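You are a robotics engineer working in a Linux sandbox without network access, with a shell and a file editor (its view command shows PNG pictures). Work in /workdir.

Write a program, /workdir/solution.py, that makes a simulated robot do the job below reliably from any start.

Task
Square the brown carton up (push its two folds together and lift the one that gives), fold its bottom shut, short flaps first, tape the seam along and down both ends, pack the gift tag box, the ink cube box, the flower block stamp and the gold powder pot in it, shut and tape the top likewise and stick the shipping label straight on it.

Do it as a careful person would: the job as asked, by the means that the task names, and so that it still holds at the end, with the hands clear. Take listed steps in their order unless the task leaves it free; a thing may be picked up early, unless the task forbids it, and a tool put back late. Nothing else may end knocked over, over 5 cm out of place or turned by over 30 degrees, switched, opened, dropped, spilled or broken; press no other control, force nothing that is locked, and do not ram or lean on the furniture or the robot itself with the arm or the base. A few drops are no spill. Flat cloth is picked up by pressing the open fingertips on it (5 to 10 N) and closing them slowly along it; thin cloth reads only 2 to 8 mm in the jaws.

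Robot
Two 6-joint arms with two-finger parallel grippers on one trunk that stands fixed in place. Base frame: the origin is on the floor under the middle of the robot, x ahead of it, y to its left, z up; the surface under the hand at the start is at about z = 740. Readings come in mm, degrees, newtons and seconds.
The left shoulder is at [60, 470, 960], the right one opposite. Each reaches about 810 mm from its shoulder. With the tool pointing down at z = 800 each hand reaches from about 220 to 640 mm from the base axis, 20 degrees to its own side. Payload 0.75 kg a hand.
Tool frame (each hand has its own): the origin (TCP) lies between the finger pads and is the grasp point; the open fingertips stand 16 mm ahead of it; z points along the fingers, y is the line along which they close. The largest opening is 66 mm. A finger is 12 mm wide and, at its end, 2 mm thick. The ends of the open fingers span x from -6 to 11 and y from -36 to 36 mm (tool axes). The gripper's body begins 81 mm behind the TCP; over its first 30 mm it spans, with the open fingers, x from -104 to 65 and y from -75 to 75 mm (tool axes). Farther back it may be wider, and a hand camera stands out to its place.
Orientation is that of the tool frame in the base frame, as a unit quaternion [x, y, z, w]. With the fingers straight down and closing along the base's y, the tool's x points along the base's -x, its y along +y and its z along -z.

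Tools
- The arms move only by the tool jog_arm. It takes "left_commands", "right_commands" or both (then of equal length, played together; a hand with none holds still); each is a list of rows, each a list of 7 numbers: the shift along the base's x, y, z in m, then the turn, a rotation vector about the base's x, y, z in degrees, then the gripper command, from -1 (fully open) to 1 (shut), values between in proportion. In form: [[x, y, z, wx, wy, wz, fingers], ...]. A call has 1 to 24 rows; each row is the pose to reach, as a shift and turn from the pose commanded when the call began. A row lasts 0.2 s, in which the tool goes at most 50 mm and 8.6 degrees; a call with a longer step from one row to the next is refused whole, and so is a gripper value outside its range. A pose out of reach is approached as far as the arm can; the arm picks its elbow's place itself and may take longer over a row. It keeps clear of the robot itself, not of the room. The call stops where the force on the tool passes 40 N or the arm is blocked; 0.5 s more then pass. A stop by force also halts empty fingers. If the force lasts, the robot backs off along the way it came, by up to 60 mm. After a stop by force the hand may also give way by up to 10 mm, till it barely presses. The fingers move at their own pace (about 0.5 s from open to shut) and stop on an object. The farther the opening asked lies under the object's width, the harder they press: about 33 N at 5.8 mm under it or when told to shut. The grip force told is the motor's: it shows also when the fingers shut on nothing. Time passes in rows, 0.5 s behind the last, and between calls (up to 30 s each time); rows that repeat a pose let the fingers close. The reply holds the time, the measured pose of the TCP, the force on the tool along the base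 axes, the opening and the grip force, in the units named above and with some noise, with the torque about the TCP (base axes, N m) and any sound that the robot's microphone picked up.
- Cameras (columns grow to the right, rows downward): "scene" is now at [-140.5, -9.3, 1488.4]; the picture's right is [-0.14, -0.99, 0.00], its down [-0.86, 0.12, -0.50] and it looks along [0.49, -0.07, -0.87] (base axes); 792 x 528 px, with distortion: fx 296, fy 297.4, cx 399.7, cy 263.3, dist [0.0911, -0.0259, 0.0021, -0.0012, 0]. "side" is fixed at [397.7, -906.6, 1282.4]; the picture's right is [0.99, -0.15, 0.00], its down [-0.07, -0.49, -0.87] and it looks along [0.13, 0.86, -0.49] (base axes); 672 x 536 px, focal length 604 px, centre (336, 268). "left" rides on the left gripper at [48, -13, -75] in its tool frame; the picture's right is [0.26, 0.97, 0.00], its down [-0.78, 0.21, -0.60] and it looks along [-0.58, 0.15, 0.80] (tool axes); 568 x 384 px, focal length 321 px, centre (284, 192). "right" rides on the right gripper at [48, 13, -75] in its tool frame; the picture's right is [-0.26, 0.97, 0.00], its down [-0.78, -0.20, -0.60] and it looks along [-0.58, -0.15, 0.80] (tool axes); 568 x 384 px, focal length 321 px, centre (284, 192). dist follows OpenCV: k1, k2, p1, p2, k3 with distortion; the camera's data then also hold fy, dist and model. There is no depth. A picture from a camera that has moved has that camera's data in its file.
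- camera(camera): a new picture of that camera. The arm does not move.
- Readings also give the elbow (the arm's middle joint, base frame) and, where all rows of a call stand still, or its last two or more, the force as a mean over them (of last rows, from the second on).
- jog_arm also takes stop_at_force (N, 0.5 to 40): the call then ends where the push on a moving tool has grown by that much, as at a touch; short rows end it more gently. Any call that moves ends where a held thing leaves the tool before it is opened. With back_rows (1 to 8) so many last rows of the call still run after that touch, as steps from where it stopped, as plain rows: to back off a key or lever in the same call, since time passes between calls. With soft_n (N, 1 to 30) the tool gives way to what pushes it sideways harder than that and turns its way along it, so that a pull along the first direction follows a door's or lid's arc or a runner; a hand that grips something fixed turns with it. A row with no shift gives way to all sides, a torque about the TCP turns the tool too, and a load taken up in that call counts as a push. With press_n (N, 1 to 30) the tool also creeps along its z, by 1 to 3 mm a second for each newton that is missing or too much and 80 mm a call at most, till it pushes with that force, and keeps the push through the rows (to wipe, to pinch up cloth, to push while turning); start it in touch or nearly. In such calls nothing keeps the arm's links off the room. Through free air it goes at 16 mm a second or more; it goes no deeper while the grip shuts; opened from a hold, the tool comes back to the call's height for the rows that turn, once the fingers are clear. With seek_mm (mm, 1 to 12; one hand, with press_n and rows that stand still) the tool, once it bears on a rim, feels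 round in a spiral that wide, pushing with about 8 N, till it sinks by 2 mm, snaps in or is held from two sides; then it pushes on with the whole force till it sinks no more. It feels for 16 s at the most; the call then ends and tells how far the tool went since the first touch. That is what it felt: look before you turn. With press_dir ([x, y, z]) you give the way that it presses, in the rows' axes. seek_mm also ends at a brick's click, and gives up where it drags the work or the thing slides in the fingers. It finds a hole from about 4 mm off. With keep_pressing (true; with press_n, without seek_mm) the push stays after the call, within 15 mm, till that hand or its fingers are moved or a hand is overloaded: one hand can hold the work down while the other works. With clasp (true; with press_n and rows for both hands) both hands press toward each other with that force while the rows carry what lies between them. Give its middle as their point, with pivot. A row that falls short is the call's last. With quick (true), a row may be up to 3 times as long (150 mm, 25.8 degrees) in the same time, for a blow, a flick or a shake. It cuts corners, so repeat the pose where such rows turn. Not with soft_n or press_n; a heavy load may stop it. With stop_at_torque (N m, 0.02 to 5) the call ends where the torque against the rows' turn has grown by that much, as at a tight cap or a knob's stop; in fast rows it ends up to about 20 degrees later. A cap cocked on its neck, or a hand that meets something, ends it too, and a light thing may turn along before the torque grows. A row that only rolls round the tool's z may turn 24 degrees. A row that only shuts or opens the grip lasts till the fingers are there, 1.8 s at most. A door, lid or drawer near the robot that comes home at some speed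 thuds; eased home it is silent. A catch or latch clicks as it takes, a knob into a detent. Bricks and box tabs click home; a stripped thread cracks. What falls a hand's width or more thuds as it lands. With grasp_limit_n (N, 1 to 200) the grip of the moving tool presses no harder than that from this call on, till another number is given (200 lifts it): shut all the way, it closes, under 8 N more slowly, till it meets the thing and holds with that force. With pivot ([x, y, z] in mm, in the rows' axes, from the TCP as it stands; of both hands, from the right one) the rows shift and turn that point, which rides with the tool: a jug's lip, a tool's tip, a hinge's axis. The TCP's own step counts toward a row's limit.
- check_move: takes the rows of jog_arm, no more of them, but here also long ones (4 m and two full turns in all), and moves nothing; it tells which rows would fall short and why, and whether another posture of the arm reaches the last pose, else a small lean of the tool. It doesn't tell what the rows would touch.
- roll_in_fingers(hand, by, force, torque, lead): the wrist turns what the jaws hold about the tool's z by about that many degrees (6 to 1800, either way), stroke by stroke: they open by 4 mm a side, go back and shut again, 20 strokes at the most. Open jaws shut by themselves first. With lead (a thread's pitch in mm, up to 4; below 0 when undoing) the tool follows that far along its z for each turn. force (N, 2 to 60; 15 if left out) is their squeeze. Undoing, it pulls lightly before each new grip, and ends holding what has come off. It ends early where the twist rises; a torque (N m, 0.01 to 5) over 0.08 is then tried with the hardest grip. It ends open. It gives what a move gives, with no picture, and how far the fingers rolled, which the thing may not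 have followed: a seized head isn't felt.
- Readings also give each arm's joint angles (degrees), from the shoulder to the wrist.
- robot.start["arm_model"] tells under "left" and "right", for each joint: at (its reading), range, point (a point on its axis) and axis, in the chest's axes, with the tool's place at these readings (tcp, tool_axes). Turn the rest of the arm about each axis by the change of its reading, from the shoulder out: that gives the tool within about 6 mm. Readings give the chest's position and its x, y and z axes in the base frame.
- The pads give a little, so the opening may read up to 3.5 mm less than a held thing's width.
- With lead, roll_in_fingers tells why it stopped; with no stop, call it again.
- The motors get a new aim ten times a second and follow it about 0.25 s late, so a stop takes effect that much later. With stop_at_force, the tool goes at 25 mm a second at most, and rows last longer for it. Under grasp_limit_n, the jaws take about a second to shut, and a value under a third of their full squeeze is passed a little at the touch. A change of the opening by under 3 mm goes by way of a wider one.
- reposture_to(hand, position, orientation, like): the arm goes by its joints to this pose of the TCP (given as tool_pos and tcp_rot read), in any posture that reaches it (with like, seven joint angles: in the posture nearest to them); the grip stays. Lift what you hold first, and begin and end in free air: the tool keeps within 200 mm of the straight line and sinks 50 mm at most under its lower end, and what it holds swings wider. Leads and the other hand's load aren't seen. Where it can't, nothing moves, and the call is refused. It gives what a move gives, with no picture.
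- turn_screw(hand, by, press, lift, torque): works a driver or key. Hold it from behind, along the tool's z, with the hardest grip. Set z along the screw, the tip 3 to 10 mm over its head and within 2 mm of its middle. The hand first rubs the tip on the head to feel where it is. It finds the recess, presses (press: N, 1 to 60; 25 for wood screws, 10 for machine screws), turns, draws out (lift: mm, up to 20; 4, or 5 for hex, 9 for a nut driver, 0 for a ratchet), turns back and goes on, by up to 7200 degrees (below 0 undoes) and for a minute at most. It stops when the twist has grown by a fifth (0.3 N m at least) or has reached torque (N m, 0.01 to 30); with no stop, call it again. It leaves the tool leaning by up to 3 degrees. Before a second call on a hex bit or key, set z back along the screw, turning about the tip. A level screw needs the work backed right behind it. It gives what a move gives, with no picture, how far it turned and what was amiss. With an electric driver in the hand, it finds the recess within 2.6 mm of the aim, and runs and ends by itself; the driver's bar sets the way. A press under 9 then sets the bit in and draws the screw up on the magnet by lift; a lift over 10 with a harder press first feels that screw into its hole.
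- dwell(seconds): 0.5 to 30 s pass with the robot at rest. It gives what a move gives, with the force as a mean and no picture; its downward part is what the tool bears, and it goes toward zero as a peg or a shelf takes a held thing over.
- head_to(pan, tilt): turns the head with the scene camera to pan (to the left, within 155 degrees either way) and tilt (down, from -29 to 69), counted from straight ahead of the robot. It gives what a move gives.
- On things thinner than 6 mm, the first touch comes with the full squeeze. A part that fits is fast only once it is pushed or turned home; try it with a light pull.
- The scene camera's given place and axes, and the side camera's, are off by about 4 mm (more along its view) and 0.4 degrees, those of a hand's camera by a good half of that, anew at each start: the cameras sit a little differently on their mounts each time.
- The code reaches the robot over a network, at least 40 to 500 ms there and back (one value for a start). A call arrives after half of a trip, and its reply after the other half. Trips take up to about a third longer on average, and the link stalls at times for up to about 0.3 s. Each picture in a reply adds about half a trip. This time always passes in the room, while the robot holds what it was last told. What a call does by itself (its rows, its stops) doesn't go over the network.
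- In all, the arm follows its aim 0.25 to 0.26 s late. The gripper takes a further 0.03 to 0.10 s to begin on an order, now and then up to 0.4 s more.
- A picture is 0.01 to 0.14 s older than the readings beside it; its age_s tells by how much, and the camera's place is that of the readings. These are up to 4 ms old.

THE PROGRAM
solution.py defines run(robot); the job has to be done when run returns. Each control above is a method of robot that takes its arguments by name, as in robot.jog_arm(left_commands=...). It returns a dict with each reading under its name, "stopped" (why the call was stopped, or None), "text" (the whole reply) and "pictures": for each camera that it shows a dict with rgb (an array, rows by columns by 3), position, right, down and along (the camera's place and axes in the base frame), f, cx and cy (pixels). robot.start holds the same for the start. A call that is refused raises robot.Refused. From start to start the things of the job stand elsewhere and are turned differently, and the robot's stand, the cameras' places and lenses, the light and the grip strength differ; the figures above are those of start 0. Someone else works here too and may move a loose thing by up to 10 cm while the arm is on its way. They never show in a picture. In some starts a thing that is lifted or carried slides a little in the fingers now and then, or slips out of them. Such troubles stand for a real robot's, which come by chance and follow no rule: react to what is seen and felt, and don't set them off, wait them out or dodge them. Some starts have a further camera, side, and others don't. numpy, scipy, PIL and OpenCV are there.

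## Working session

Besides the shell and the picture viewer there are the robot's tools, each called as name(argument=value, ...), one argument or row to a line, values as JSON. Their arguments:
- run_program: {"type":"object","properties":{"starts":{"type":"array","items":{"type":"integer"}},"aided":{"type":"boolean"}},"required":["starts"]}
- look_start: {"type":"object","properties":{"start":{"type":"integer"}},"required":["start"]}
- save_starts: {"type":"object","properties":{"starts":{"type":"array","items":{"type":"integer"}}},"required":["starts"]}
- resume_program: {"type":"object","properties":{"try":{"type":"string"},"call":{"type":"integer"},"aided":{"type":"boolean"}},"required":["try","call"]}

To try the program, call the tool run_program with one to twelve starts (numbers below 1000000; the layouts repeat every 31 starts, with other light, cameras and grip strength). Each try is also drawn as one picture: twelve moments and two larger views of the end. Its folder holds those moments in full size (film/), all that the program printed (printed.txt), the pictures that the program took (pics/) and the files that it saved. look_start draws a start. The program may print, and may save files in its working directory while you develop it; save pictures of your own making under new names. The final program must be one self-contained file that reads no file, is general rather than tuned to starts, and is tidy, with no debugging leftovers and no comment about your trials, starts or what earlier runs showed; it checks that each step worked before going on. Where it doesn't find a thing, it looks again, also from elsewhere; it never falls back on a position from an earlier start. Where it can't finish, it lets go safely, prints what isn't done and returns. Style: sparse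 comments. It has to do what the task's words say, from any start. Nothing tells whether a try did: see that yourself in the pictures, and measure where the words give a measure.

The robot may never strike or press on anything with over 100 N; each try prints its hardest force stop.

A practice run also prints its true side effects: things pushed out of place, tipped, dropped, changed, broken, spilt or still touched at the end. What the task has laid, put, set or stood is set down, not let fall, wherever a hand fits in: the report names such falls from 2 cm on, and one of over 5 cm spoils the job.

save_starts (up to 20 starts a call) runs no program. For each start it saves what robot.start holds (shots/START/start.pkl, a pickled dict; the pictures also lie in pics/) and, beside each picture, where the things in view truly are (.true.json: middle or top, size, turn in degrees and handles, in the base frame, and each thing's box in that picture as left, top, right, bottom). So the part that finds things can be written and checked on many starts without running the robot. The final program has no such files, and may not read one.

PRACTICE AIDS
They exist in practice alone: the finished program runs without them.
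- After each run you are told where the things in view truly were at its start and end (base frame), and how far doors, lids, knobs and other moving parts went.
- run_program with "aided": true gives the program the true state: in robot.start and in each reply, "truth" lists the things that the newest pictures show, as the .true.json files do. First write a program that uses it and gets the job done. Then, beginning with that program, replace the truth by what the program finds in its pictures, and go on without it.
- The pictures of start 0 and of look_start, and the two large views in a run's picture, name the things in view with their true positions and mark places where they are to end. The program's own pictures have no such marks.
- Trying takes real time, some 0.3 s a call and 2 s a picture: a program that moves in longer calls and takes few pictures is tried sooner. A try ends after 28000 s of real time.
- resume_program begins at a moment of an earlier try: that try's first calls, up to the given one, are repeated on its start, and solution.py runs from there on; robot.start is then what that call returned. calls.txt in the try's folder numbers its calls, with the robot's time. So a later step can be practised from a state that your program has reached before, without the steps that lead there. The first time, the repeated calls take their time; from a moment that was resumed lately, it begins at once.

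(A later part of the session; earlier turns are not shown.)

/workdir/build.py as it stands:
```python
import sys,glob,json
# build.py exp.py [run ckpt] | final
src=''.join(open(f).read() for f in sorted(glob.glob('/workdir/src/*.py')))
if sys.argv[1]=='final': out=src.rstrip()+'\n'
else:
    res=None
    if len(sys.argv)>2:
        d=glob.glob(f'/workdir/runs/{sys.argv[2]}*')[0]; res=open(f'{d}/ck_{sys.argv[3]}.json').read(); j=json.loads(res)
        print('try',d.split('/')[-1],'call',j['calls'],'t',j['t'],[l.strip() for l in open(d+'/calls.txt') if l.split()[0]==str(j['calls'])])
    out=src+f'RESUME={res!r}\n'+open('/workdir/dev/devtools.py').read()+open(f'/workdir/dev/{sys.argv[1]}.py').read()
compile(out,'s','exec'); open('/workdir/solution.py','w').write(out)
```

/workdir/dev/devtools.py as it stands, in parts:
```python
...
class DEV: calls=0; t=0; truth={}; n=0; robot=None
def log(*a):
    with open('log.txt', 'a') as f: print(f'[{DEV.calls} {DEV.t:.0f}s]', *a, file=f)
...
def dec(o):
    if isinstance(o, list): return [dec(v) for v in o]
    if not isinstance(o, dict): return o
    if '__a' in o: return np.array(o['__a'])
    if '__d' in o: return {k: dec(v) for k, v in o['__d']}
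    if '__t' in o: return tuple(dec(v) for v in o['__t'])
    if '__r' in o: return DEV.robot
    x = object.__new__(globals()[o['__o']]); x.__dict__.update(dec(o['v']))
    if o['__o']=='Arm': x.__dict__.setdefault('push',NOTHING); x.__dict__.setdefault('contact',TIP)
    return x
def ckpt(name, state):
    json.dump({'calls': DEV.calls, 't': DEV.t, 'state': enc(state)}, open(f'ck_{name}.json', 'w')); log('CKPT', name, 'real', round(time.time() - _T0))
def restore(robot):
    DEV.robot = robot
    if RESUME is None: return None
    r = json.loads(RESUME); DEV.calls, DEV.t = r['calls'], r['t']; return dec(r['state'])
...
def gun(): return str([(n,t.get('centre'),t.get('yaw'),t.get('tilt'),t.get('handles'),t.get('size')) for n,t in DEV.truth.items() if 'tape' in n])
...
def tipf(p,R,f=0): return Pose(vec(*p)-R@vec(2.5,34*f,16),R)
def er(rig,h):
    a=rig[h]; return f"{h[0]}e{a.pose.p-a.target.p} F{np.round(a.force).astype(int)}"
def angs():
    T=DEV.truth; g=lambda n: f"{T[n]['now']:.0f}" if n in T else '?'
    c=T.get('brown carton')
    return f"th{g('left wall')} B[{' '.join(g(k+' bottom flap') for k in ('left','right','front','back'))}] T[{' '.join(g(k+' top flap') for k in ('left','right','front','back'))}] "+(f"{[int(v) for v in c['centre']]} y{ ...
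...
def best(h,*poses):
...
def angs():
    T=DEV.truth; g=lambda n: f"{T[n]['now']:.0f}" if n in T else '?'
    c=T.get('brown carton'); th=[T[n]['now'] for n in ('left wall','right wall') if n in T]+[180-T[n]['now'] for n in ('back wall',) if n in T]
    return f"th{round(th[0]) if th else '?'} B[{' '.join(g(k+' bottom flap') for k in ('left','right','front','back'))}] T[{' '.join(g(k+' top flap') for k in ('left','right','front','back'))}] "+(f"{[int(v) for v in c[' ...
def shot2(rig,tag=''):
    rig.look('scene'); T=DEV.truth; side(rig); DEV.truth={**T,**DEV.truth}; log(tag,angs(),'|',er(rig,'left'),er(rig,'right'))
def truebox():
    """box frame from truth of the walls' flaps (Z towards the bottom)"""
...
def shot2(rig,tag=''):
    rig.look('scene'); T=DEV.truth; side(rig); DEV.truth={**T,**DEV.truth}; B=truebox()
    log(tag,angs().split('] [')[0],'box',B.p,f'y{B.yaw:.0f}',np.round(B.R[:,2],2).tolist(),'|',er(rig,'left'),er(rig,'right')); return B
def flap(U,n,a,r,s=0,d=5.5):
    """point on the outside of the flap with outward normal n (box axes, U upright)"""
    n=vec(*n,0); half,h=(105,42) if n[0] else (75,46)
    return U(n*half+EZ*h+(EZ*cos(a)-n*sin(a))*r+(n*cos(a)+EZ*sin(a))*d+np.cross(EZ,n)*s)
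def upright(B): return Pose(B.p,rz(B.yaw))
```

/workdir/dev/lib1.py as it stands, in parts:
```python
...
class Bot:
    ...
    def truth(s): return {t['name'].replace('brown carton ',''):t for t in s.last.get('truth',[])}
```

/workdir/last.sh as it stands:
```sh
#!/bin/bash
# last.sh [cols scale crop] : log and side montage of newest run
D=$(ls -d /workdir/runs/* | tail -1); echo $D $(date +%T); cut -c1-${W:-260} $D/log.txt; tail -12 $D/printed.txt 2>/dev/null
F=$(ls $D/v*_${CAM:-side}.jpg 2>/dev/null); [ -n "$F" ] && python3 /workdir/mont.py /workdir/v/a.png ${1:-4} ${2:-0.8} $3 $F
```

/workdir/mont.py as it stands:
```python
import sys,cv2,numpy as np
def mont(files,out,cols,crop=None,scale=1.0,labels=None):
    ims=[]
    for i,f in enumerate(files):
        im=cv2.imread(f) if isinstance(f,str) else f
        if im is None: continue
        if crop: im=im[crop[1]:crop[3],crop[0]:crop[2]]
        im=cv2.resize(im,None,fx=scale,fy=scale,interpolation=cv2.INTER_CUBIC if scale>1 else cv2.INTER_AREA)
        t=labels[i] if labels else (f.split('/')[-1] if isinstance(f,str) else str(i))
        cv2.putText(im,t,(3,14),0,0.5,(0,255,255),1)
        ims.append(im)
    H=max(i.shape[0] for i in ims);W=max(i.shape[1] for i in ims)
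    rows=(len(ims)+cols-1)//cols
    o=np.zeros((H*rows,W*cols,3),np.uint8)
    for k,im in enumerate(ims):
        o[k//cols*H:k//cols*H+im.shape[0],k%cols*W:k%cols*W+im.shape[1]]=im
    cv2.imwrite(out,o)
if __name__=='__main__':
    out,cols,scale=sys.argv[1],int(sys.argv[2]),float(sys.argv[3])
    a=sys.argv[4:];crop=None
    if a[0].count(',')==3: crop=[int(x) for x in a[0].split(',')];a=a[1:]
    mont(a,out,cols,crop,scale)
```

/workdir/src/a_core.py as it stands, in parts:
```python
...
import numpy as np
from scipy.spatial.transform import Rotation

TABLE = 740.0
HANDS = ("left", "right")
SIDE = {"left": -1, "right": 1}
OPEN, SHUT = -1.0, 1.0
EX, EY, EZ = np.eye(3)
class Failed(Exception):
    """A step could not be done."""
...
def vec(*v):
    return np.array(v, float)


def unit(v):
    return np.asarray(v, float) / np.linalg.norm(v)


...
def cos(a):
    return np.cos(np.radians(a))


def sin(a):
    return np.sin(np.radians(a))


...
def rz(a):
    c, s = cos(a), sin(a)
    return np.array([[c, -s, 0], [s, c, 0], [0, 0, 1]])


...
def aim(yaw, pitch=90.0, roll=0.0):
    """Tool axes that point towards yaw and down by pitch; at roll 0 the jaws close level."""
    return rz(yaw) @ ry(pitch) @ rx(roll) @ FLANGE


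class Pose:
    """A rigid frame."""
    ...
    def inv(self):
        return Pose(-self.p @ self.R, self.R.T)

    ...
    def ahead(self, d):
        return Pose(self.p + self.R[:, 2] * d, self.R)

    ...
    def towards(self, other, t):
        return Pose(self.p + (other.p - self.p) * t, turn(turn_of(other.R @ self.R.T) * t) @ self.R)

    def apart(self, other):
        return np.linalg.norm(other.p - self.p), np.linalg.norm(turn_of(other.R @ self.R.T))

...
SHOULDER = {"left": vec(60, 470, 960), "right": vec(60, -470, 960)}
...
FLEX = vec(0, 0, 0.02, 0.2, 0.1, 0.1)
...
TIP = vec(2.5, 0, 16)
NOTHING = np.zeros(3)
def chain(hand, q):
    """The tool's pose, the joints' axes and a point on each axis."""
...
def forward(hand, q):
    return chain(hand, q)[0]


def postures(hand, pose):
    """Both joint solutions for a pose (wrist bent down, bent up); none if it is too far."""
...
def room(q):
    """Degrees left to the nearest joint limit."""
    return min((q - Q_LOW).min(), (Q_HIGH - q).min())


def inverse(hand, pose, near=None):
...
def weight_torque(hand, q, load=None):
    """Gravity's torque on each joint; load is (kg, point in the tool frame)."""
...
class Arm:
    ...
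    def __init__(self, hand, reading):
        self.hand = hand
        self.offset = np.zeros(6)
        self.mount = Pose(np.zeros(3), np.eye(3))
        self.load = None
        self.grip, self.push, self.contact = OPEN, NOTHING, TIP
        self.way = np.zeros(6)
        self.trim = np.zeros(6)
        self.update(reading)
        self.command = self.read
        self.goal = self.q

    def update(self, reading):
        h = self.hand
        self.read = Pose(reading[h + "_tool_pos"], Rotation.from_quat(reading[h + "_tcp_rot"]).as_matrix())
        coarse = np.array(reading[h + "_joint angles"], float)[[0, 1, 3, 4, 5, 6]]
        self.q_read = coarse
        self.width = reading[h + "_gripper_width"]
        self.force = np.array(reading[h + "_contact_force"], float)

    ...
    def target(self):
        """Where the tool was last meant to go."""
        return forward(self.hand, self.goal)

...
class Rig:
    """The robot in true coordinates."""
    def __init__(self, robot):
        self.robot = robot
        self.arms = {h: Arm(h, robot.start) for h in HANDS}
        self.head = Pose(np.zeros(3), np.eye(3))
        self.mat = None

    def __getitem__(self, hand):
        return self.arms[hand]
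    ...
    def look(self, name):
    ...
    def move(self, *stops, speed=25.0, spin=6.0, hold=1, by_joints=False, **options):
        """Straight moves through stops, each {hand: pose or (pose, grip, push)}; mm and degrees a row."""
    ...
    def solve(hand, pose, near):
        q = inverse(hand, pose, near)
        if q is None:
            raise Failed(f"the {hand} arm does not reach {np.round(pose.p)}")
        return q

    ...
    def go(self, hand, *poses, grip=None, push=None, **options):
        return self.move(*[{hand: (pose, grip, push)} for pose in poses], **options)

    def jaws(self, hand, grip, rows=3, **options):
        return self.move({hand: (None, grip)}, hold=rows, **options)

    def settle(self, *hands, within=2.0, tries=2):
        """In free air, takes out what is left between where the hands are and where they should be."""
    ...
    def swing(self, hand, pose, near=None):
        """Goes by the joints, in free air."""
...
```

View /workdir/v/b.png

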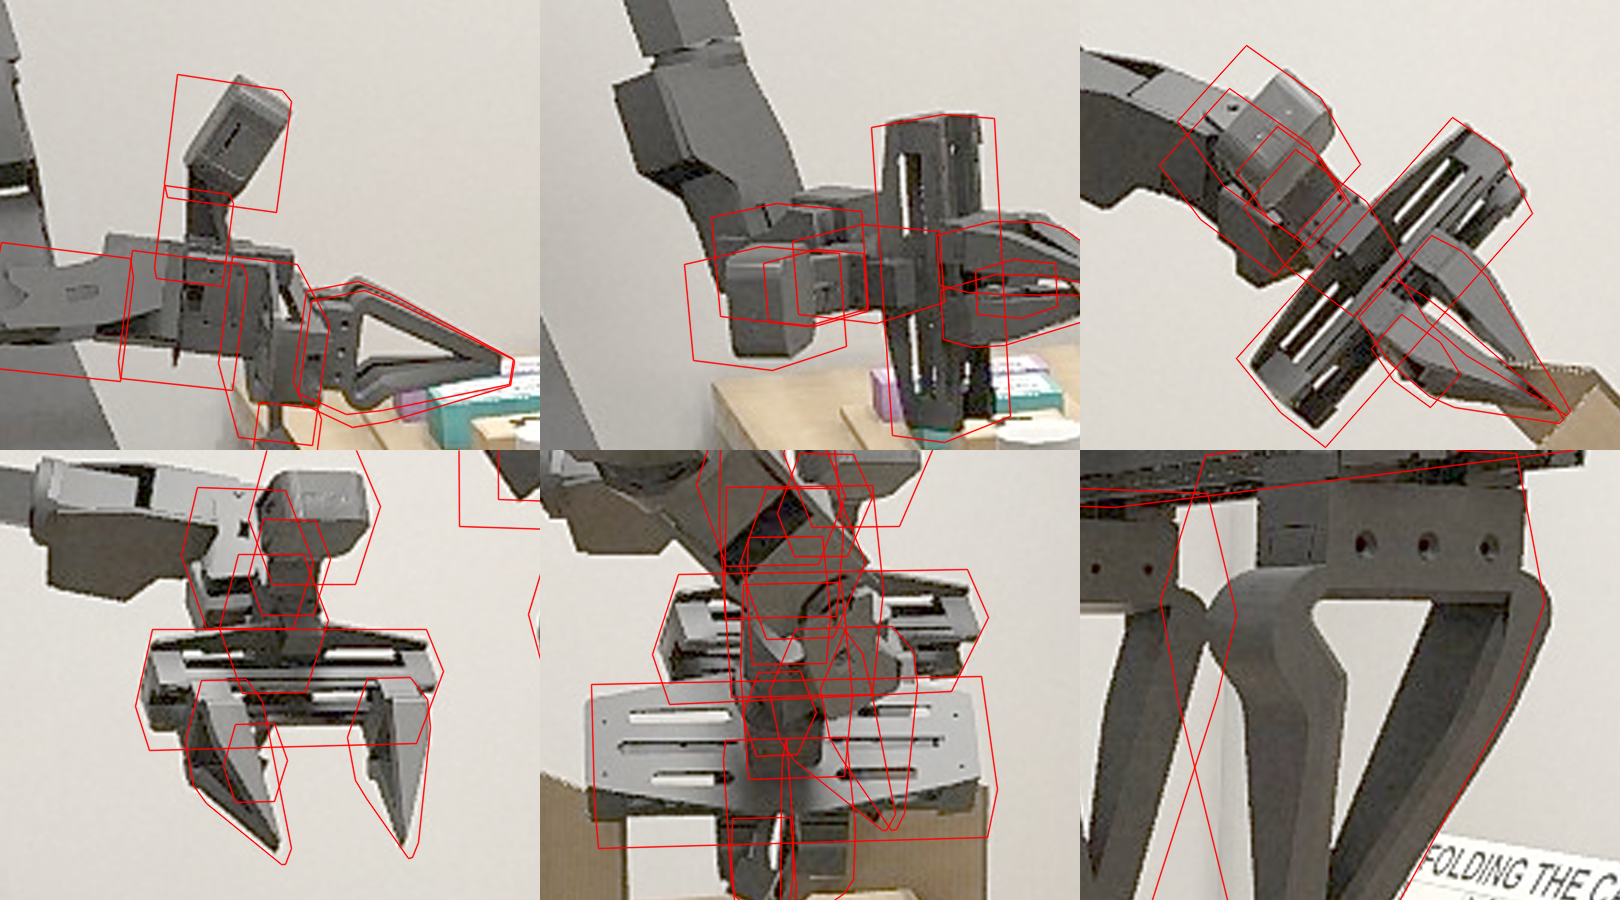

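```bash
cd /workdir && cat > dev/f12.py <<'E'
def run(robot):
    S=restore(robot); rig=S['rig']; L=rig['left']
    U=upright(truebox() if DEV.truth else shot2(rig)); G=U.inv()@L.target
    U=Pose((440,60,861),rz(-90)); rig.go('left',L.target+EZ*8,U@G+EZ*8,U@G,speed=12); U=upright(shot2(rig))
    sh=lambda a,r,p=30: tipf(flap(U,(1,0),a,r,0,8),aim(80,p,0))
    P=[sh(-20,60),sh(20,60),sh(50,55),sh(80,48),sh(102,44)]
    rig.swing('right',P[0]+vec(0,-30,60),best('right',*P)); rig.go('right',P[0],grip=SHUT); rig.go('right',*P[1:],speed=12); shot2(rig)
    rig.jaws('left',OPEN)
    A=lambda x,z: tipf(U(x,0,z),aim(0,90,0))
    rig.go('left',L.target.ahead(-45)); rig.go('left',L.target+vec(-30,40,40)); rig.swing('left',A(-30,140),best('left',A(-30,140),A(0,40))); U=upright(shot2(rig))
    ckpt('b',S)
    rig.go('left',A(-28,100)); rig.settle('left',within=1); rig.go('left',A(-22,75),A(-10,50),A(0,44),A(0,39),speed=8); shot2(rig)
    rig.go('right',sh(60,48),sh(60,48).ahead(-90),speed=15); U=upright(shot2(rig))
    ckpt('c',S)
    lo=lambda a,r,p=25,y=35: tipf(flap(U,(0,-1),a,r,20,7),aim(y,p,0))
    P=[lo(-20,68),lo(0,68),lo(20,62),lo(45,54)]
    rig.go('right',lo(-40,110)+vec(0,-80,0),P[0],by_joints=True); rig.go('right',P[1],speed=10); shot2(rig)
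    rig.go('right',P[2],speed=8); shot2(rig)
    rig.go('right',P[3],speed=8); shot2(rig)
    ckpt('d',S)
    rig.go('left',A(0,150),speed=15); shot2(rig)
    rig.go('left',A(-120,200)); rig.go('right',lo(70,50,30),lo(97,45,35),speed=8); shot2(rig)
    ckpt('e',S)
E
python3 build.py f12 034 held; cat >> last.sh <<'E'
E
```

```text
try 034_start1 call 138 t 195.4 ['138 195.4 s jog_arm']
```

resume_program(
  try="034_start1",
  call=138,
  aided=true,
)

```text
start 1: the program crashed; ended at 241 s after 35 calls; force stops 0; side effects: wc carton left bottom is still touched; wc carton front bottom is still touched; wc carton right bottom is still touched; picture: runs/035_start1/film.png
truly, at the start (base frame, mm): brown carton middle [486.0, 75.0, 742.0], turned -84.0 degrees; gift tag box middle [414.0, 386.0, 763.0], turned 177.0 degrees; brown carton inside top [446.0, 71.0, 818.0], turned -84.0 degrees; ink cube box middle [417.0, 456.0, 761.0], turned 177.0 degrees; flower block stamp middle [410.0, 312.0, 761.0], turned 177.0 degrees; gold powder pot middle [407.0, 240.0, 768.0], turned 177.0 degrees; shipping label middle [450.0, -440.0, 815.0], turned -112.0 degrees; brown carton back bottom flap middle [417.0, -82.0, 751.0], turned to 0.0 degrees (shut 90.0, open 0.0); brown carton right bottom flap middle [424.0, -112.0, 744.0], turned to -0.0 degrees (shut 90.0, open 0.0); brown carton front bottom flap middle [402.0, 67.0, 742.0], turned to 0.0 degrees (shut 90.0, open 0.0); brown carton left bottom flap middle [403.0, 97.0, 748.0], turned to 0.0 degrees (shut 90.0, open 0.0); brown carton back wall middle [500.0, -74.0, 751.0], turned to 178.0 degrees (shut 90.0, open 0.0); brown carton right wall middle [503.0, -104.0, 744.0], turned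 to 2.0 degrees (shut 90.0, open 0.0); brown carton left wall middle [483.0, 105.0, 748.0], turned to 2.0 degrees (shut 90.0, open 0.0); brown carton back top flap middle [584.0, -66.0, 751.0], turned to 0.0 degrees (shut 90.0, open 0.0); order board middle [412.0, 348.0, 744.0], turned 177.0 degrees
truly, at the end (base frame, mm): brown carton middle [370.0, 70.0, 861.0], turned -101.0 degrees; gift tag box middle [414.0, 386.0, 763.0], turned 177.0 degrees; brown carton inside top [446.0, 55.0, 901.0], turned -101.0 degrees; ink cube box middle [417.0, 456.0, 761.0], turned 177.0 degrees; flower block stamp middle [410.0, 312.0, 761.0], turned 177.0 degrees; gold powder pot middle [407.0, 240.0, 768.0], turned 177.0 degrees; shipping label middle [450.0, -440.0, 815.0], turned -112.0 degrees; brown carton front bottom flap middle [385.0, 67.0, 942.0], turned to 23.4 degrees (shut 90.0, open 0.0); brown carton left bottom flap middle [457.0, 120.0, 898.0], turned to 97.3 degrees (shut 90.0, open 0.0); brown carton right bottom flap middle [433.0, -17.0, 911.0], turned to 77.3 degrees (shut 90.0, open 0.0); brown carton back bottom flap middle [520.0, 34.0, 945.0], turned to -0.7 degrees (shut 90.0, open 0.0); brown carton back wall middle [520.0, 34.0, 861.0], turned to 92.6 degrees (shut 90.0, open 0.0); brown carton right wall middle [425.0, -53.0, 861.0], turned to 87.4 degrees (shut 90.0, open 0.0); brown carton front top flap middle [368.0, 70.0, 778.0], turned to -2.8 degrees (shut 90.0, open 0.0); brown carton back top flap middle [513.0, 35.0, 777.0], turned to 8.7 degrees (shut 90.0, open 0.0); brown carton right top flap middle [424.0, -53.0, 781.0], turned to -0.0 degrees (shut 90.0, open 0.0)
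truly, parts that move: brown carton back bottom flap turns from 90 (shut) to 0 (open) degrees: 0 at the start, -0.9 to 0.1 on the way, -0.7 at the end; brown carton right bottom flap turns from 90 (shut) to 0 (open) degrees: -0 at the start, -1.3 to 95.9 on the way, 77.3 at the end; brown carton front bottom flap turns from 90 (shut) to 0 (open) degrees: 0 at the start, -1.4 to 23.5 on the way, 23.4 at the end; brown carton left bottom flap turns from 90 (shut) to 0 (open) degrees: 0 at the start, 0 to 97.3 on the way, 97.3 at the end; brown carton back wall turns from 90 (shut) to 0 (open) degrees: 178 at the start, 92.6 to 178 on the way, 92.6 at the end; brown carton right wall turns from 90 (shut) to 0 (open) degrees: 2 at the start, 2 to 87.4 on the way, 87.4 at the end; brown carton left wall turns from 90 (shut) to 0 (open) degrees: 2 at the start, 2 to 87.4 on the way, 87.4 at the end; brown carton back top flap turns from 90 (shut) to 0 (open) degrees: 0 at the start, 0 to 8.7 on the way, 8.7 at the end
Traceback (most recent call last):
  File "solution.py", line 826, in run
    rig.go('left',A(0,150),speed=15); shot2(rig)
    ~~~~~~^^^^^^^^^^^^^^^^^^^^^^^^^^
  File "solution.py", line 372, in go
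    return self.move(*[{hand: (pose, grip, push)} for pose in poses], **options)
           ~~~~~~~~~^^^^^^^^^^^^^^^^^^^^^^^^^^^^^^^^^^^^^^^^^^^^^^^^^^^^^^^^^^^^
  File "solution.py", line 328, in move
    q = self.solve(h, start.towards(end, t), tracks[h][-1][0])
  File "solution.py", line 336, in solve
    raise Failed(f"the {hand} arm does not reach {np.round(pose.p)}")
<run_path>.Failed: the left arm does not reach [444.  62. 999.]
```

```bash
cd /workdir && ./last.sh 4 0.8 100,0,520,420
```

```text
/workdir/runs/035_start1 18:45:28
[140 195s]  th87 B[83 -1 0 0] T[0 ? ? -0 box [462.5  22.2 861.2] y-92 [-0.0, -0.0, 1.0] | le[ 0.  -0.3  1.9] F[-8  4 -1] re[-3.5 -0.8  0.2] F[2 0 0]
[143 198s]  th87 B[74 -1 0 -0] T[0 ? ? -0 box [441.5  61.5 861.6] y-90 [0.0, -0.0, 1.0] | le[1.9 0.6 1.8] F[ 7 -3  8] re[-3.4 -1.   0.3] F[2 0 0]
[143 198s] best right 39 [  31.8   19.   102.6   79.1   41.1 -104.9]
[148 206s]  th87 B[60 86 -1 -1] T[? -0 1 1 box [443.2  64.5 861.2] y-91 [-0.0, 0.0, 1.0] | le[3.8 2.9 1.6] F[2 1 7] re[ 1.7  2.1 11.9] F[2 0 9]
[151 212s] best left 20 [ 44.6  43.9  30.   -0.  106.1  44.6]
[154 217s]  th87 B[60 93 -1 -1] T[? -0 1 ? box [443.   64.7 861.2] y-91 [0.0, 0.0, 1.0] | le[-0.9 -2.4  0.5] F[-9 10 -4] re[0.7 1.8 6.4] F[ 0 -1  7]
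[154 217s] CKPT b real 52
[160 224s]  th87 B[95 96 -1 -1] T[? -0 1 ? box [441.5  61.8 861.2] y-91 [0.0, 0.0, 1.0] | le[0.4 2.9 0.4] F[ 5 -3  5] re[-0.2  1.4  3.8] F[-1  0  6]
[163 228s]  th87 B[96 91 -1 -1] T[? ? 1 0 box [441.2  61.5 861.2] y-91 [0.0, 0.0, 1.0] | le[-0.3  2.4 -1.3] F[1 2 5] re[-1.3 -0.5 -3.3] F[ 8  7 -3]
[163 228s] CKPT c real 74
[167 235s]  th87 B[97 85 5 -1] T[? ? 0 0 box [427.8  55.5 861.2] y-105 [-0.0, 0.0, 1.0] | le[-3.8 -0.9 -2.4] F[-1  0  5] re[-5.1  1.   1.4] F[-5 -8  0]
[170 237s]  th87 B[97 81 14 -1] T[? -0 0 3 box [435.6  53.8 861.2] y-103 [-0.0, 0.0, 1.0] | le[-1.   0.7 -2.5] F[1 1 5] re[-7.9  5.3  2.5] F[-8 -6  3]
[173 240s]  th87 B[97 77 23 -1] T[? -0 -3 9 box [445.1  51.7 861. ] y-102 [0.0, 0.0, 1.0] | le[ 0.6  2.  -2.4] F[1 1 4] re[-7.8  6.7 11. ] F[-9 -7  7]
[173 240s] CKPT d real 100
  File "solution.py", line 826, in run
    rig.go('left',A(0,150),speed=15); shot2(rig)
    ~~~~~~^^^^^^^^^^^^^^^^^^^^^^^^^^
  File "solution.py", line 372, in go
    return self.move(*[{hand: (pose, grip, push)} for pose in poses], **options)
           ~~~~~~~~~^^^^^^^^^^^^^^^^^^^^^^^^^^^^^^^^^^^^^^^^^^^^^^^^^^^^^^^^^^^^
  File "solution.py", line 328, in move
    q = self.solve(h, start.towards(end, t), tracks[h][-1][0])
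  File "solution.py", line 336, in solve
    raise Failed(f"the {hand} arm does not reach {np.round(pose.p)}")
<run_path>.Failed: the left arm does not reach [444.  62. 999.]
```

View /workdir/v/a.png

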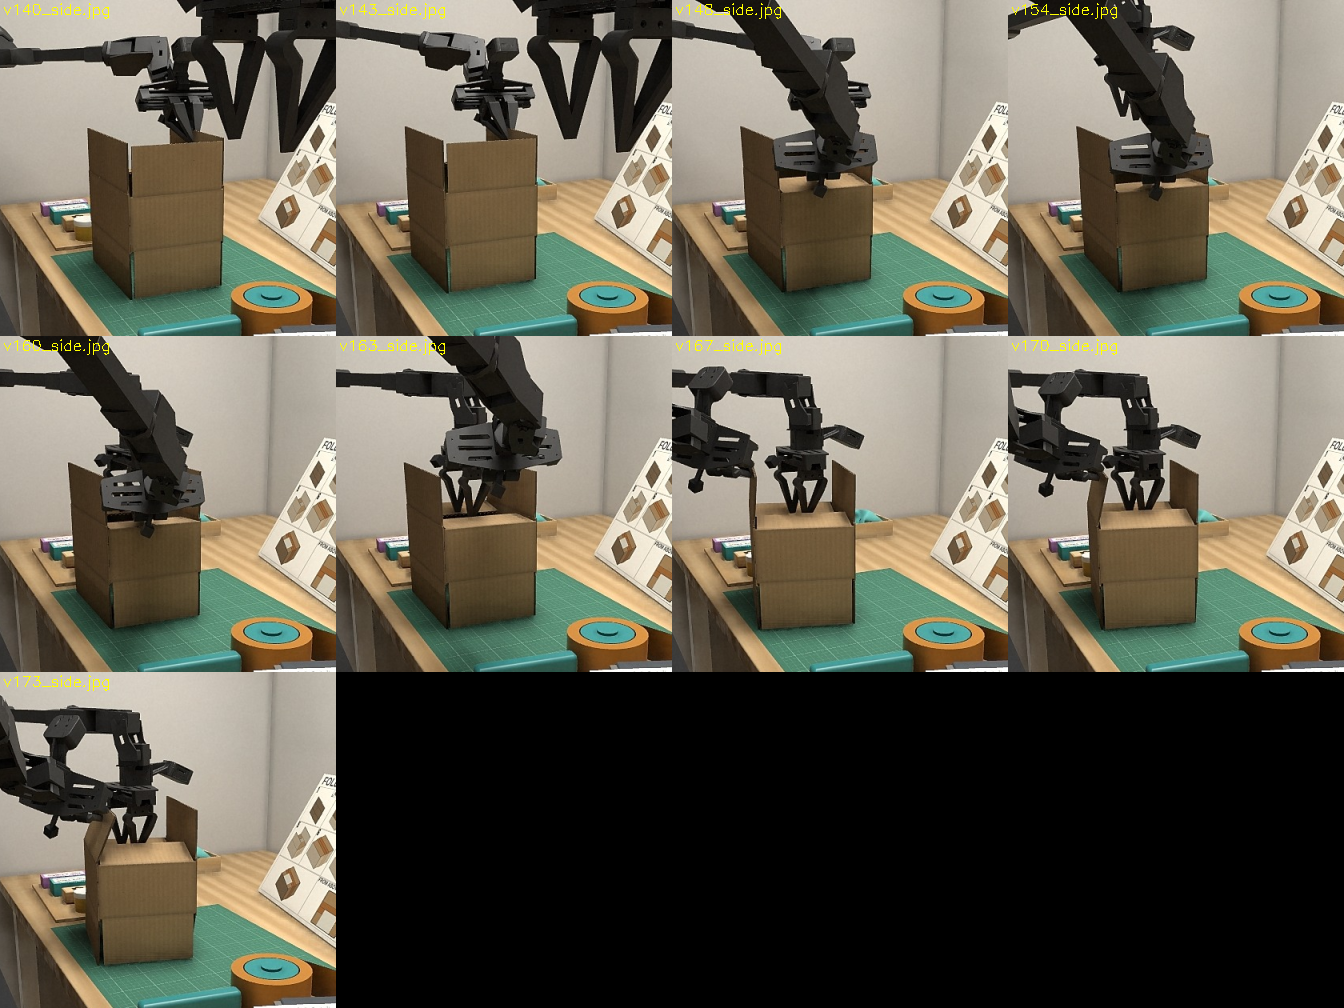

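```bash
cd /workdir && cat > dev/f13.py <<'E'
def run(robot):
    S=restore(robot); rig=S['rig']; L=rig['left']; R=rig['right']
    rig.go('right',R.target+vec(0,-20,40),R.target+vec(0,-110,90),speed=12); U=upright(shot2(rig))
    fr=lambda a,r=62,p=30: tipf(flap(U,(0,-1),a,r,0,7),aim(40,p,0))
    ba=lambda a,r=62,p=30: tipf(flap(U,(0,1),a,r,0,7),aim(-115,p,0))
    rig.go('right',R.target+vec(-120,-30,40)); rig.go('right',fr(-20)+vec(-10,0,60),fr(-20))
    rig.swing('left',ba(-20)+EZ*50,best('left',ba(-20)+EZ*50,ba(-20),ba(60))); rig.go('left',ba(-20),grip=SHUT); shot2(rig)
    for a in (5,20,35,50,70):
        rig.move({'left':ba(a),'right':fr(a)},speed=8); shot2(rig,a)
    ckpt('d',S)
E
python3 build.py f13 035 b
```

```text
try 035_start1 call 154 t 216.6 ['154 217.4 s camera']
```

resume_program(
  try="035_start1",
  call=154,
  aided=true,
)

```text
start 1: the program crashed; ended at 227 s after 5 calls; force stops 0; side effects: none; picture: runs/036_start1/film.png
truly, at the start (base frame, mm): brown carton middle [486.0, 75.0, 742.0], turned -84.0 degrees; gift tag box middle [414.0, 386.0, 763.0], turned 177.0 degrees; brown carton inside top [446.0, 71.0, 818.0], turned -84.0 degrees; ink cube box middle [417.0, 456.0, 761.0], turned 177.0 degrees; flower block stamp middle [410.0, 312.0, 761.0], turned 177.0 degrees; gold powder pot middle [407.0, 240.0, 768.0], turned 177.0 degrees; shipping label middle [450.0, -440.0, 815.0], turned -112.0 degrees; brown carton back bottom flap middle [417.0, -82.0, 751.0], turned to 0.0 degrees (shut 90.0, open 0.0); brown carton right bottom flap middle [424.0, -112.0, 744.0], turned to -0.0 degrees (shut 90.0, open 0.0); brown carton front bottom flap middle [402.0, 67.0, 742.0], turned to 0.0 degrees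 (shut 90.0, open 0.0); brown carton left bottom flap middle [403.0, 97.0, 748.0], turned to 0.0 degrees (shut 90.0, open 0.0); brown carton back wall middle [500.0, -74.0, 751.0], turned to 178.0 degrees (shut 90.0, open 0.0); brown carton right wall middle [503.0, -104.0, 744.0], turned to 2.0 degrees (shut 90.0, open 0.0); brown carton left wall middle [483.0, 105.0, 748.0], turned to 2.0 degrees (shut 90.0, open 0.0); brown carton back top flap middle [584.0, -66.0, 751.0], turned to 0.0 degrees (shut 90.0, open 0.0); order board middle [412.0, 348.0, 744.0], turned 177.0 degrees
truly, at the end (base frame, mm): brown carton middle [366.0, 68.0, 861.0], turned -90.0 degrees; gift tag box middle [414.0, 386.0, 763.0], turned 177.0 degrees; ink cube box middle [417.0, 456.0, 761.0], turned 177.0 degrees; flower block stamp middle [410.0, 312.0, 761.0], turned 177.0 degrees; gold powder pot middle [407.0, 240.0, 768.0], turned 177.0 degrees; shipping label middle [450.0, -440.0, 815.0], turned -112.0 degrees; brown carton front bottom flap middle [365.0, 68.0, 945.0], turned to -1.3 degrees (shut 90.0, open 0.0); brown carton left bottom flap middle [441.0, 138.0, 923.0], turned to 59.5 degrees (shut 90.0, open 0.0); brown carton back bottom flap middle [520.0, 60.0, 945.0], turned to -0.7 degrees (shut 90.0, open 0.0); brown carton right bottom flap middle [444.0, -7.0, 915.0], turned to 72.0 degrees (shut 90.0, open 0.0); brown carton left wall middle [443.0, 171.0, 861.0], turned to 87.1 degrees (shut 90.0, open 0.0); brown carton back wall middle [519.0, 60.0, 861.0], turned to 92.9 degrees (shut 90.0, open 0.0); brown carton right wall middle [443.0, -43.0, 861.0], turned to 87.1 degrees (shut 90.0, open 0.0); brown carton left top flap middle [443.0, 171.0, 782.0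], turned to 0.0 degrees (shut 90.0, open 0.0); brown carton front top flap middle [366.0, 68.0, 778.0], turned to 0.8 degrees (shut 90.0, open 0.0); brown carton back top flap middle [519.0, 60.0, 778.0], turned to 1.1 degrees (shut 90.0, open 0.0)
truly, parts that move: brown carton back bottom flap turns from 90 (shut) to 0 (open) degrees: 0 at the start, -0.9 to 0.1 on the way, -0.7 at the end; brown carton right bottom flap turns from 90 (shut) to 0 (open) degrees: -0 at the start, -1.3 to 93.2 on the way, 72 at the end; brown carton front bottom flap turns from 90 (shut) to 0 (open) degrees: 0 at the start, -1.4 to 0.3 on the way, -1.3 at the end; brown carton left bottom flap turns from 90 (shut) to 0 (open) degrees: 0 at the start, 0 to 82.9 on the way, 59.5 at the end; brown carton back wall turns from 90 (shut) to 0 (open) degrees: 178 at the start, 92.6 to 178 on the way, 92.9 at the end; brown carton right wall turns from 90 (shut) to 0 (open) degrees: 2 at the start, 2 to 87.4 on the way, 87.1 at the end; brown carton left wall turns from 90 (shut) to 0 (open) degrees: 2 at the start, 2 to 87.4 on the way, 87.1 at the end; brown carton back top flap turns from 90 (shut) to 0 (open) degrees: 0 at the start, 0 to 1.2 on the way, 1.1 at the end
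Traceback (most recent call last):
  File "solution.py", line 812, in run
    rig.swing('left',ba(-20)+EZ*50,best('left',ba(-20)+EZ*50,ba(-20),ba(60))); rig.go('left',ba(-20),grip=SHUT); shot2(rig)
                                   ~~~~^^^^^^^^^^^^^^^^^^^^^^^^^^^^^^^^^^^^^
  File "solution.py", line 781, in best
    m,q=max(out,key=lambda o:o[0]); log('best',h,round(m),q); return q
        ~~~^^^^^^^^^^^^^^^^^^^^^^^
ValueError: max() iterable argument is empty
```

```bash
cd /workdir && ./last.sh 4 0.7 100,0,520,420
```

```text
/workdir/runs/036_start1 18:47:14
[157 222s]  th87 B[60 72 -1 -1] T[0 -0 1 ? box [442.4  64.3 861.3] y-91 [0.0, -0.0, 1.0] | le[-0.8 -2.2 -0. ] F[-6  6 -3] re[-1.4  0.3 -0.2] F[ 8  5 -2]
[159 227s]   text: right hand out of reach, approached as far as the arm can: row 5 (row 5: the arm can't take that pose from this posture; short by 7.0 mm and 1.0 degrees)
Traceback (most recent call last):
  File "solution.py", line 812, in run
    rig.swing('left',ba(-20)+EZ*50,best('left',ba(-20)+EZ*50,ba(-20),ba(60))); rig.go('left',ba(-20),grip=SHUT); shot2(rig)
                                   ~~~~^^^^^^^^^^^^^^^^^^^^^^^^^^^^^^^^^^^^^
  File "solution.py", line 781, in best
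    m,q=max(out,key=lambda o:o[0]); log('best',h,round(m),q); return q
        ~~~^^^^^^^^^^^^^^^^^^^^^^^
ValueError: max() iterable argument is empty
```

View /workdir/v/a.png

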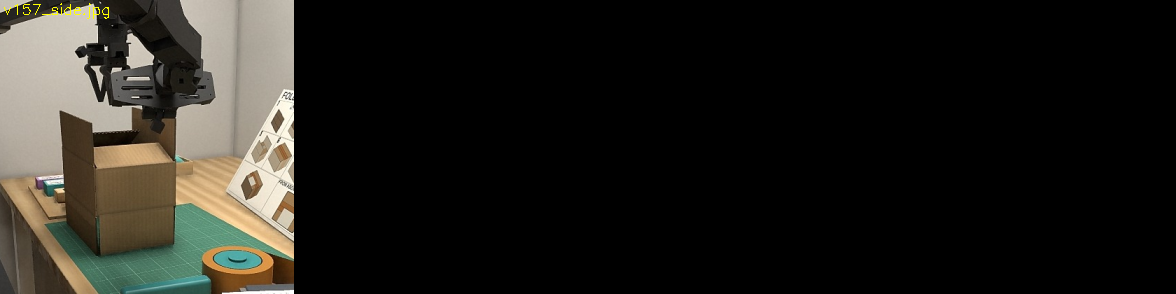

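```bash
cd /workdir && cat > src/c_space.py <<'E'
# ---------------------------------------------------------------- keeping clear

def block(pose, low, high):
    """A box given by two corners in a frame, as (frame of its middle, half sizes)."""
    low, high = vec(*low), vec(*high)
    return Pose(pose((low + high) / 2), pose.R), np.abs(high - low) / 2


WORLD = Pose(np.zeros(3), np.eye(3))


def hand_balls(hand, width):
    """Balls (x, y, z, radius) in the tool frame that cover the fingers, then the rest of the hand."""
    balls = []
    for z in (13, 4, -8, -22, -38, -55, -72):
        radius = min(2.5 + (16 - z) * 0.16, 12)
        spread = min(6 + (16 - z) * 0.3, 27) - radius
        balls += [(1.5 + a * spread, b * (width / 2 + radius - 1), z, radius) for a in (-1, 1) for b in (-1, 1)]
    balls += [(x, y, -97, 16) for x in (-8, 10) for y in np.linspace(-61, 61, 7)]
    s = SIDE[hand]
    balls += [(52, 13 * s, -92, 15), (32, 13 * s, -100, 10), (-10, 0, -135, 29), (-5, 0, -168, 29), (0, 0, -200, 33),
              (-55, 0, -138, 17), (-88, -6, -126, 26), (-88, 6, -126, 26)]
    return np.array(balls, float)


FINGER_BALLS = 28


def arm_balls(hand, q, local):
    tool, _, points = chain(hand, q)
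    forearm = points[3] + np.linspace(0.12, 1, 9)[:, None] * (points[2] - points[3])
    return np.r_[tool(local[:, :3]), forearm], np.r_[local[:, 3], 38, 40, 38, np.full(6, 30.0)]


class Space:
    """What one arm, with what it carries, has to keep clear of."""

    def __init__(self, rig, hand, without=(), other=True, width=None):
        self.hand, arm = hand, rig[hand]
        self.local = hand_balls(hand, arm.width if width is None else width)
        if arm.cargo is not None:
            self.local = np.r_[self.local, arm.cargo]
        self.names, blocks = [], []
        for name, thing in rig.things.items():
            if name not in without:
                parts = thing if isinstance(thing, list) else thing.blocks()
                blocks += parts
                self.names += [name] * len(parts)
        self.axes = np.array([b.R for b, _ in blocks])
        self.middles = np.array([b.p @ b.R for b, _ in blocks])
        self.halves = np.array([half for _, half in blocks])
        self.other = None
        if other:
            mate = rig[HANDS[hand == "left"]]
            local = hand_balls(mate.hand, mate.width)
            self.other = arm_balls(mate.hand, mate.q, local if mate.cargo is None else np.r_[local, mate.cargo])
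            self.names.append("other arm")

    def gaps(self, q, first=0):
        """The distance to each obstacle, of the balls from first on."""
        centres, radii = (part[first:] for part in arm_balls(self.hand, q, self.local))
        out = np.abs(centres @ self.axes - self.middles[:, None]) - self.halves[:, None]
        gaps = (np.linalg.norm(np.maximum(out, 0), axis=2) + np.minimum(out.max(2), 0) - radii).min(1)
        if self.other is None:
            return gaps
        return np.r_[gaps, (cdist(centres, self.other[0]) - radii[:, None] - self.other[1]).min()]

    def route(self, start, goal, margin=25.0):
        """Joint angles to pass through; the margin shrinks near ends that are themselves close to something."""
        ends = [(q, self.gaps(q)) for q in (start, goal)]

        def free(a, b):
            count = int(np.abs((b - a) * LEVER).sum() / 14) + 2
            for t in np.linspace(0, 1, count)[np.argsort(np.arange(count) * 0.618 % 1)[::-1]]:
                q = a + (b - a) * t
                need = np.min([g - 2 + 0.15 * np.abs((q - e) * LEVER).sum() for e, g in ends], axis=0)
                if (self.gaps(q) < np.minimum(need, margin)).any():
                    return False
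            return True

        if free(start, goal):
            return [goal]
        rng = np.random.default_rng(0)
        trees = [[[start]], [[goal]]]
        for _ in range(500):
            side = int(len(trees[0]) > len(trees[1])) if rng.random() < 0.7 else rng.integers(2)
            path = trees[side][rng.integers(len(trees[side]))]
            pose = forward(self.hand, path[-1])
            shift = (-pose.R[:, 2] * rng.uniform(0, 90) + EZ * rng.uniform(0, 90) + rng.normal(0, 20, 3)
                     + unit(SHOULDER[self.hand] - pose.p) * rng.uniform(0, 70))
            via = inverse(self.hand, pose + shift * rng.uniform(0.3, 1), path[-1])
            if via is not None and len(path) > 1 and rng.random() < 0.5:
                via[3:] += ((goal, start)[side] - via)[3:] * rng.random(3)
            if via is None or not free(path[-1], via):
                continue
            trees[side].append(path + [via])
            for mate in sorted(trees[1 - side], key=lambda p: len(p) + rng.random())[:4] + trees[1 - side][-2:]:
                if free(via, mate[-1]):
                    whole = path + [via] + mate[::-1]
                    whole = whole[::-1] if side else whole
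                    short = [start]
                    while len(whole) > 1:
                        whole = whole[next(i for i in range(len(whole) - 1, 0, -1)
                                           if i == 1 or free(whole[0], whole[i])):]
                        short.append(whole[0])
                    return short[1:]
        raise Failed(f"no free way for the {self.hand} arm")


LEVER = vec(7, 6, 5, 2, 3, 1)


def follow(hand, q, poses):
    """The joint angles along straight moves through poses, and the least room to limits and wrist flips."""
    track, least = [q], room(q)
    for a, b in zip(poses, poses[1:]):
        far, angle = a.apart(b)
        count = int(max(far / 20, angle / 8)) + 1
        for t in np.arange(1, count + 1) / count:
            q = inverse(hand, a.towards(b, t), track[-1])
            if q is None:
                return track, -1
            least = min(least, room(q), 35 - np.abs(q - track[-1]).max(), abs(q[4]) + 2)
            track.append(q)
    return track, least


def posture_for(rig, hand, poses):
    """The posture in which to begin a run of poses, or None; of the roomy ones, the nearest."""
    rated = [(follow(hand, q, poses)[1], q) for q in postures(hand, poses[0])]
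    rated = [(min(least, 15) - np.abs(q - rig[hand].q).sum() / 100, q) for least, q in rated if least > 1]
    return max(rated, key=lambda r: r[0])[1] if rated else None


def travel(rig, hand, *poses, grip=None, margin=25.0):
    """Goes through free air to the first pose, in a posture that suits the poses after it."""
    arm = rig[hand]
    goal = posture_for(rig, hand, poses)
    if goal is None:
        raise Failed(f"the {hand} arm does not reach {np.round(poses[0].p)}")
    grip = arm.grip if grip is None else grip
    space = Space(rig, hand, width=max(arm.width, 33 * (1 - grip)))
    track, before, stopped = [], arm.goal, None
    for q in space.route(arm.goal, goal, margin):
        if q[4] * before[4] < 0 or min(abs(q[4]), abs(before[4])) < 8:
            stopped = track and rig.play({hand: track}, 0) or rig.swing(hand, forward(hand, q), q)
            track = []
        else:
            count = int(max(np.abs((q - before) * LEVER).sum() / 55, np.abs(q - before).max() / 9)) + 1
            track += [(before + (q - before) * t, grip, NOTHING) for t in np.arange(1, count + 1) / count]
        before = q
        if stopped:
            break
    if not stopped and (track or grip != arm.grip):
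        stopped = rig.play({hand: track or [(goal, grip, NOTHING)]}, 1)
    if stopped:
        raise Failed(f"the {hand} arm was stopped on its way: {stopped}")


E
python3 - <<'E'
import re
s=open('/workdir/src/a_core.py').read()
s=s.replace("from scipy.spatial.transform import Rotation","from scipy.spatial.distance import cdist\nfrom scipy.spatial.transform import Rotation")
s=s.replace("        self.load = None\n","        self.load = self.cargo = None\n")
s=s.replace("        self.mat = None\n","        self.mat = None\n        self.things = {}\n")
open('/workdir/src/a_core.py','w').write(s)
s=open('/workdir/dev/devtools.py').read()
s=s.replace("x.__dict__.setdefault('contact',TIP)","x.__dict__.setdefault('contact',TIP); x.__dict__.setdefault('cargo',None)\n    if o['__o']=='Rig': x.__dict__.setdefault('things',{})")
open('/workdir/dev/devtools.py','w').write(s)
E
cat > src/d_carton.py <<'E'
# ---------------------------------------------------------------- the carton's shape

LENGTH, WIDTH, CARD, FLAP = 105.0, 75.0, 3.5, 75.0
SHORT, LONG = ((1, 0), (-1, 0)), ((0, 1), (0, -1))


def hinge_of(n):
    """Half the box's size along the wall's normal n, the hinge's height and half the flap's width."""
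    return (LENGTH, 42.0, WIDTH - 3) if n[0] else (WIDTH, 46.0, LENGTH - 3)


class Carton:
    """The squared carton. Its frame has x along the seam and z towards the end being worked on."""

    def __init__(self, pose):
        self.pose = pose
        self.flaps = {(n, end): 0.0 for n in SHORT + LONG for end in (1, -1)}

    def flap(self, n, angle=None, end=1):
        """A flap's frame on its hinge: x runs out along the flap, z out of its outer face."""
        angle = self.flaps[n, end] if angle is None else angle
        half, height, _ = hinge_of(n)
        out, up = vec(*n, 0), EZ * end
        along, normal = up * cos(angle) - out * sin(angle), out * cos(angle) + up * sin(angle)
        return self.pose @ Pose(out * half + up * height, np.column_stack([along, np.cross(normal, along), normal]))

    def blocks(self):
        parts = []
        for n in SHORT + LONG:
            _, height, half = hinge_of(n)
            parts.append(block(self.flap(n, 0), (-2 * height, -half - 5, 0), (0, half + 5, CARD)))
            parts += [block(self.flap(n, end=end), (0, -half, 0), (FLAP, half, CARD)) for end in (1, -1)]
        return parts


E
cat >> dev/devtools.py <<'E'
def furnish(rig,gun=(479,-268,-7),feeder=(474,-449,-112),board=(412,348,177)):
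    T=rig.things; m=rig.mat
    T['table']=[block(WORLD,(m.p[0]-215,-1200,600),(1400,1200,TABLE))]; T['platform']=[block(WORLD,(-300,-700,600),(175,700,835))]
    g=Pose((gun[0],gun[1],TABLE),rz(gun[2])); g=Pose(g(-93.5,-17.5,0),g.R)
    T['gun']=[block(g,(-65,-12,0),(70,12,45)),block(g,(70,-30,0),(180,80,58)),block(g,(180,-50,0),(243,0,56))]
    T['feeder']=[block(Pose((*feeder[:2],TABLE),rz(feeder[2])),(-60,-90,0),(60,60,76))]
    T['goods']=[block(Pose((*board[:2],TABLE),rz(board[2])),(-70,-145,0),(70,145,8)),block(Pose((*board[:2],TABLE),rz(board[2])),(-55,-135,0),(55,135,49))]
    T['sheet']=[block(m,(215,-200,0),(420,200,60)),block(m,(270,-200,0),(420,200,140)),block(m,(325,-200,0),(420,200,230))]
NAMES={(1,0):'right',(-1,0):'left',(0,1):'back',(0,-1):'front'}
def see(rig,box,tag='',pic=True):
    """carton belief from truth (box.flip: top end is up)"""
    if DRY: return
    rig.look('scene'); T=DEV.truth
    if pic: side(rig); DEV.truth={**T,**DEV.truth}
    B=truebox(); flip=getattr(box,'flip',None)
    box.pose=B if flip is None else Pose(B.p,B.R@flip)
    for (n,end) in box.flaps:
        m=vec(*n,end) if flip is None else flip@vec(*n,end); k=f"{NAMES[round(m[0]),round(m[1])]} {'bottom' if m[2]>0 else 'top'} flap"
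        if k in DEV.truth: box.flaps[n,end]=DEV.truth[k]['now']
    log(tag,angs().split('] [')[0],'box',box.pose.p,f'y{box.pose.yaw:.0f}',np.round(box.pose.R[:,2],2).tolist(),'|',er(rig,'left'),er(rig,'right'))
DRY=False
E
cat > dev/dry.py <<'E'
# dry run of solution.py: perfect robot, reports reach errors and clearances
import sys,os,tempfile
src=open('/workdir/solution.py').read(); os.chdir(tempfile.mkdtemp()); G={}; exec(compile(src,'solution.py','exec'),G); globals().update({k:v for k,v in G.items() if not k.startswith('__')})
G['DRY']=True; G['log']=lambda *a: print(*a); G['side']=lambda rig: None; G['ckpt']=lambda n,s: print('CKPT',n)
def where():
    f=sys._getframe(2); out=[]
    while f:
        if f.f_code.co_filename=='solution.py' and f.f_code.co_name not in ('move','go','jaws','settle','travel','play'): out.append(f'{f.f_code.co_name}:{f.f_lineno}')
        f=f.f_back
    return out[0] if out else '?'
def put(a,q,grip): a.goal=q; a.grip=grip; a.q_read=q-a.offset-FLEX*weight_torque(a.hand,q,a.load); a.read=forward(a.hand,a.q_read); a.width=33*(1-grip)
def play(self,tracks,hold,**o):
    w=where(); worst={}; lim={h:(99,99,0) for h in tracks}
    for i in range(len(next(iter(tracks.values())))):
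        for h in tracks:
            q=tracks[h][i][0]; lim[h]=(min(lim[h][0],room(q)),min(lim[h][1],abs(q[4])),max(lim[h][2],np.abs(q-self[h].goal).max())); put(self[h],q,tracks[h][i][1]); self[h].push=tracks[h][i][2]
        for h in tracks:
            s=Space(self,h)
            for n,g,gb in zip(s.names,s.gaps(self[h].goal),s.gaps(self[h].goal,FINGER_BALLS)):
                if n=='carton': g=gb
                worst[h[0],n]=min(worst.get((h[0],n),999),g)
    bad=[f'{h}:{n} {g:.0f}' for (h,n),g in worst.items() if g<12]+[f'{h[0]}:room {l[0]:.0f} q4 {l[1]:.0f} step {l[2]:.0f}' for h,l in lim.items() if l[0]<5 or l[1]<8 or l[2]>20]
    if bad: print(' ',w,'; '.join(bad))
def swing(self,hand,pose,near=None):
    q=self.solve(hand,pose,near); a=self[hand]; q0=a.goal; print(' ',where(),'swing',hand,q0.round(),q.round())
    for t in np.linspace(0,1,12): put(a,q0+(q-q0)*t,a.grip)
Rig.play=play; Rig.swing=swing; Rig.call=lambda self,name,**k: {'stopped':None}
t=time.time(); G['run'](None); print('dry ok',round(time.time()-t,1),'s')
E
cat > dev/f13.py <<'E'
def run(robot):
    S=restore(robot); rig=S['rig']; L=rig['left']; R=rig['right']; furnish(rig)
    box=S['box']=rig.things['carton']=Carton(Pose((442.4,64.3,861),rz(-91))); box.flaps[(1,0),1]=box.flaps[(-1,0),1]=60
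    rig.go('right',R.target+vec(0,-20,40),R.target+vec(0,-90,70),speed=12); see(rig,box)
    fr=lambda a,r=62,p=30: tipf(box.flap((0,-1),a)(r,0,7),aim(40,p,0))
    ba=lambda a,r=62,p=25: tipf(box.flap((0,1),a)(r,0,7),aim(-108,p,0))
    travel(rig,'right',fr(-20),fr(20),fr(70),grip=SHUT); travel(rig,'left',ba(-15),ba(20),ba(70),grip=SHUT); see(rig,box)
    for a in (5,20,35,50,70):
        rig.move({'left':ba(a),'right':fr(a)},speed=8); B=box.pose; see(rig,box,a); box.pose=B
    ckpt('d',S)
E
python3 build.py f13 035 b; python3 dev/dry.py
```

```text
try 035_start1 call 154 t 216.6 ['154 217.4 s camera']
  run:1030 swing right [ 20.  -5. 119.  84.  51. -98.] [ 77.   6. 112. 103. -32. -85.]
  run:1032 l:carton 11
  run:1032 l:carton 1
  run:1032 l:carton 0
  run:1032 l:carton -4; r:carton 5
  run:1032 l:carton -15; r:carton -11
CKPT d
dry ok 0.2 s
```

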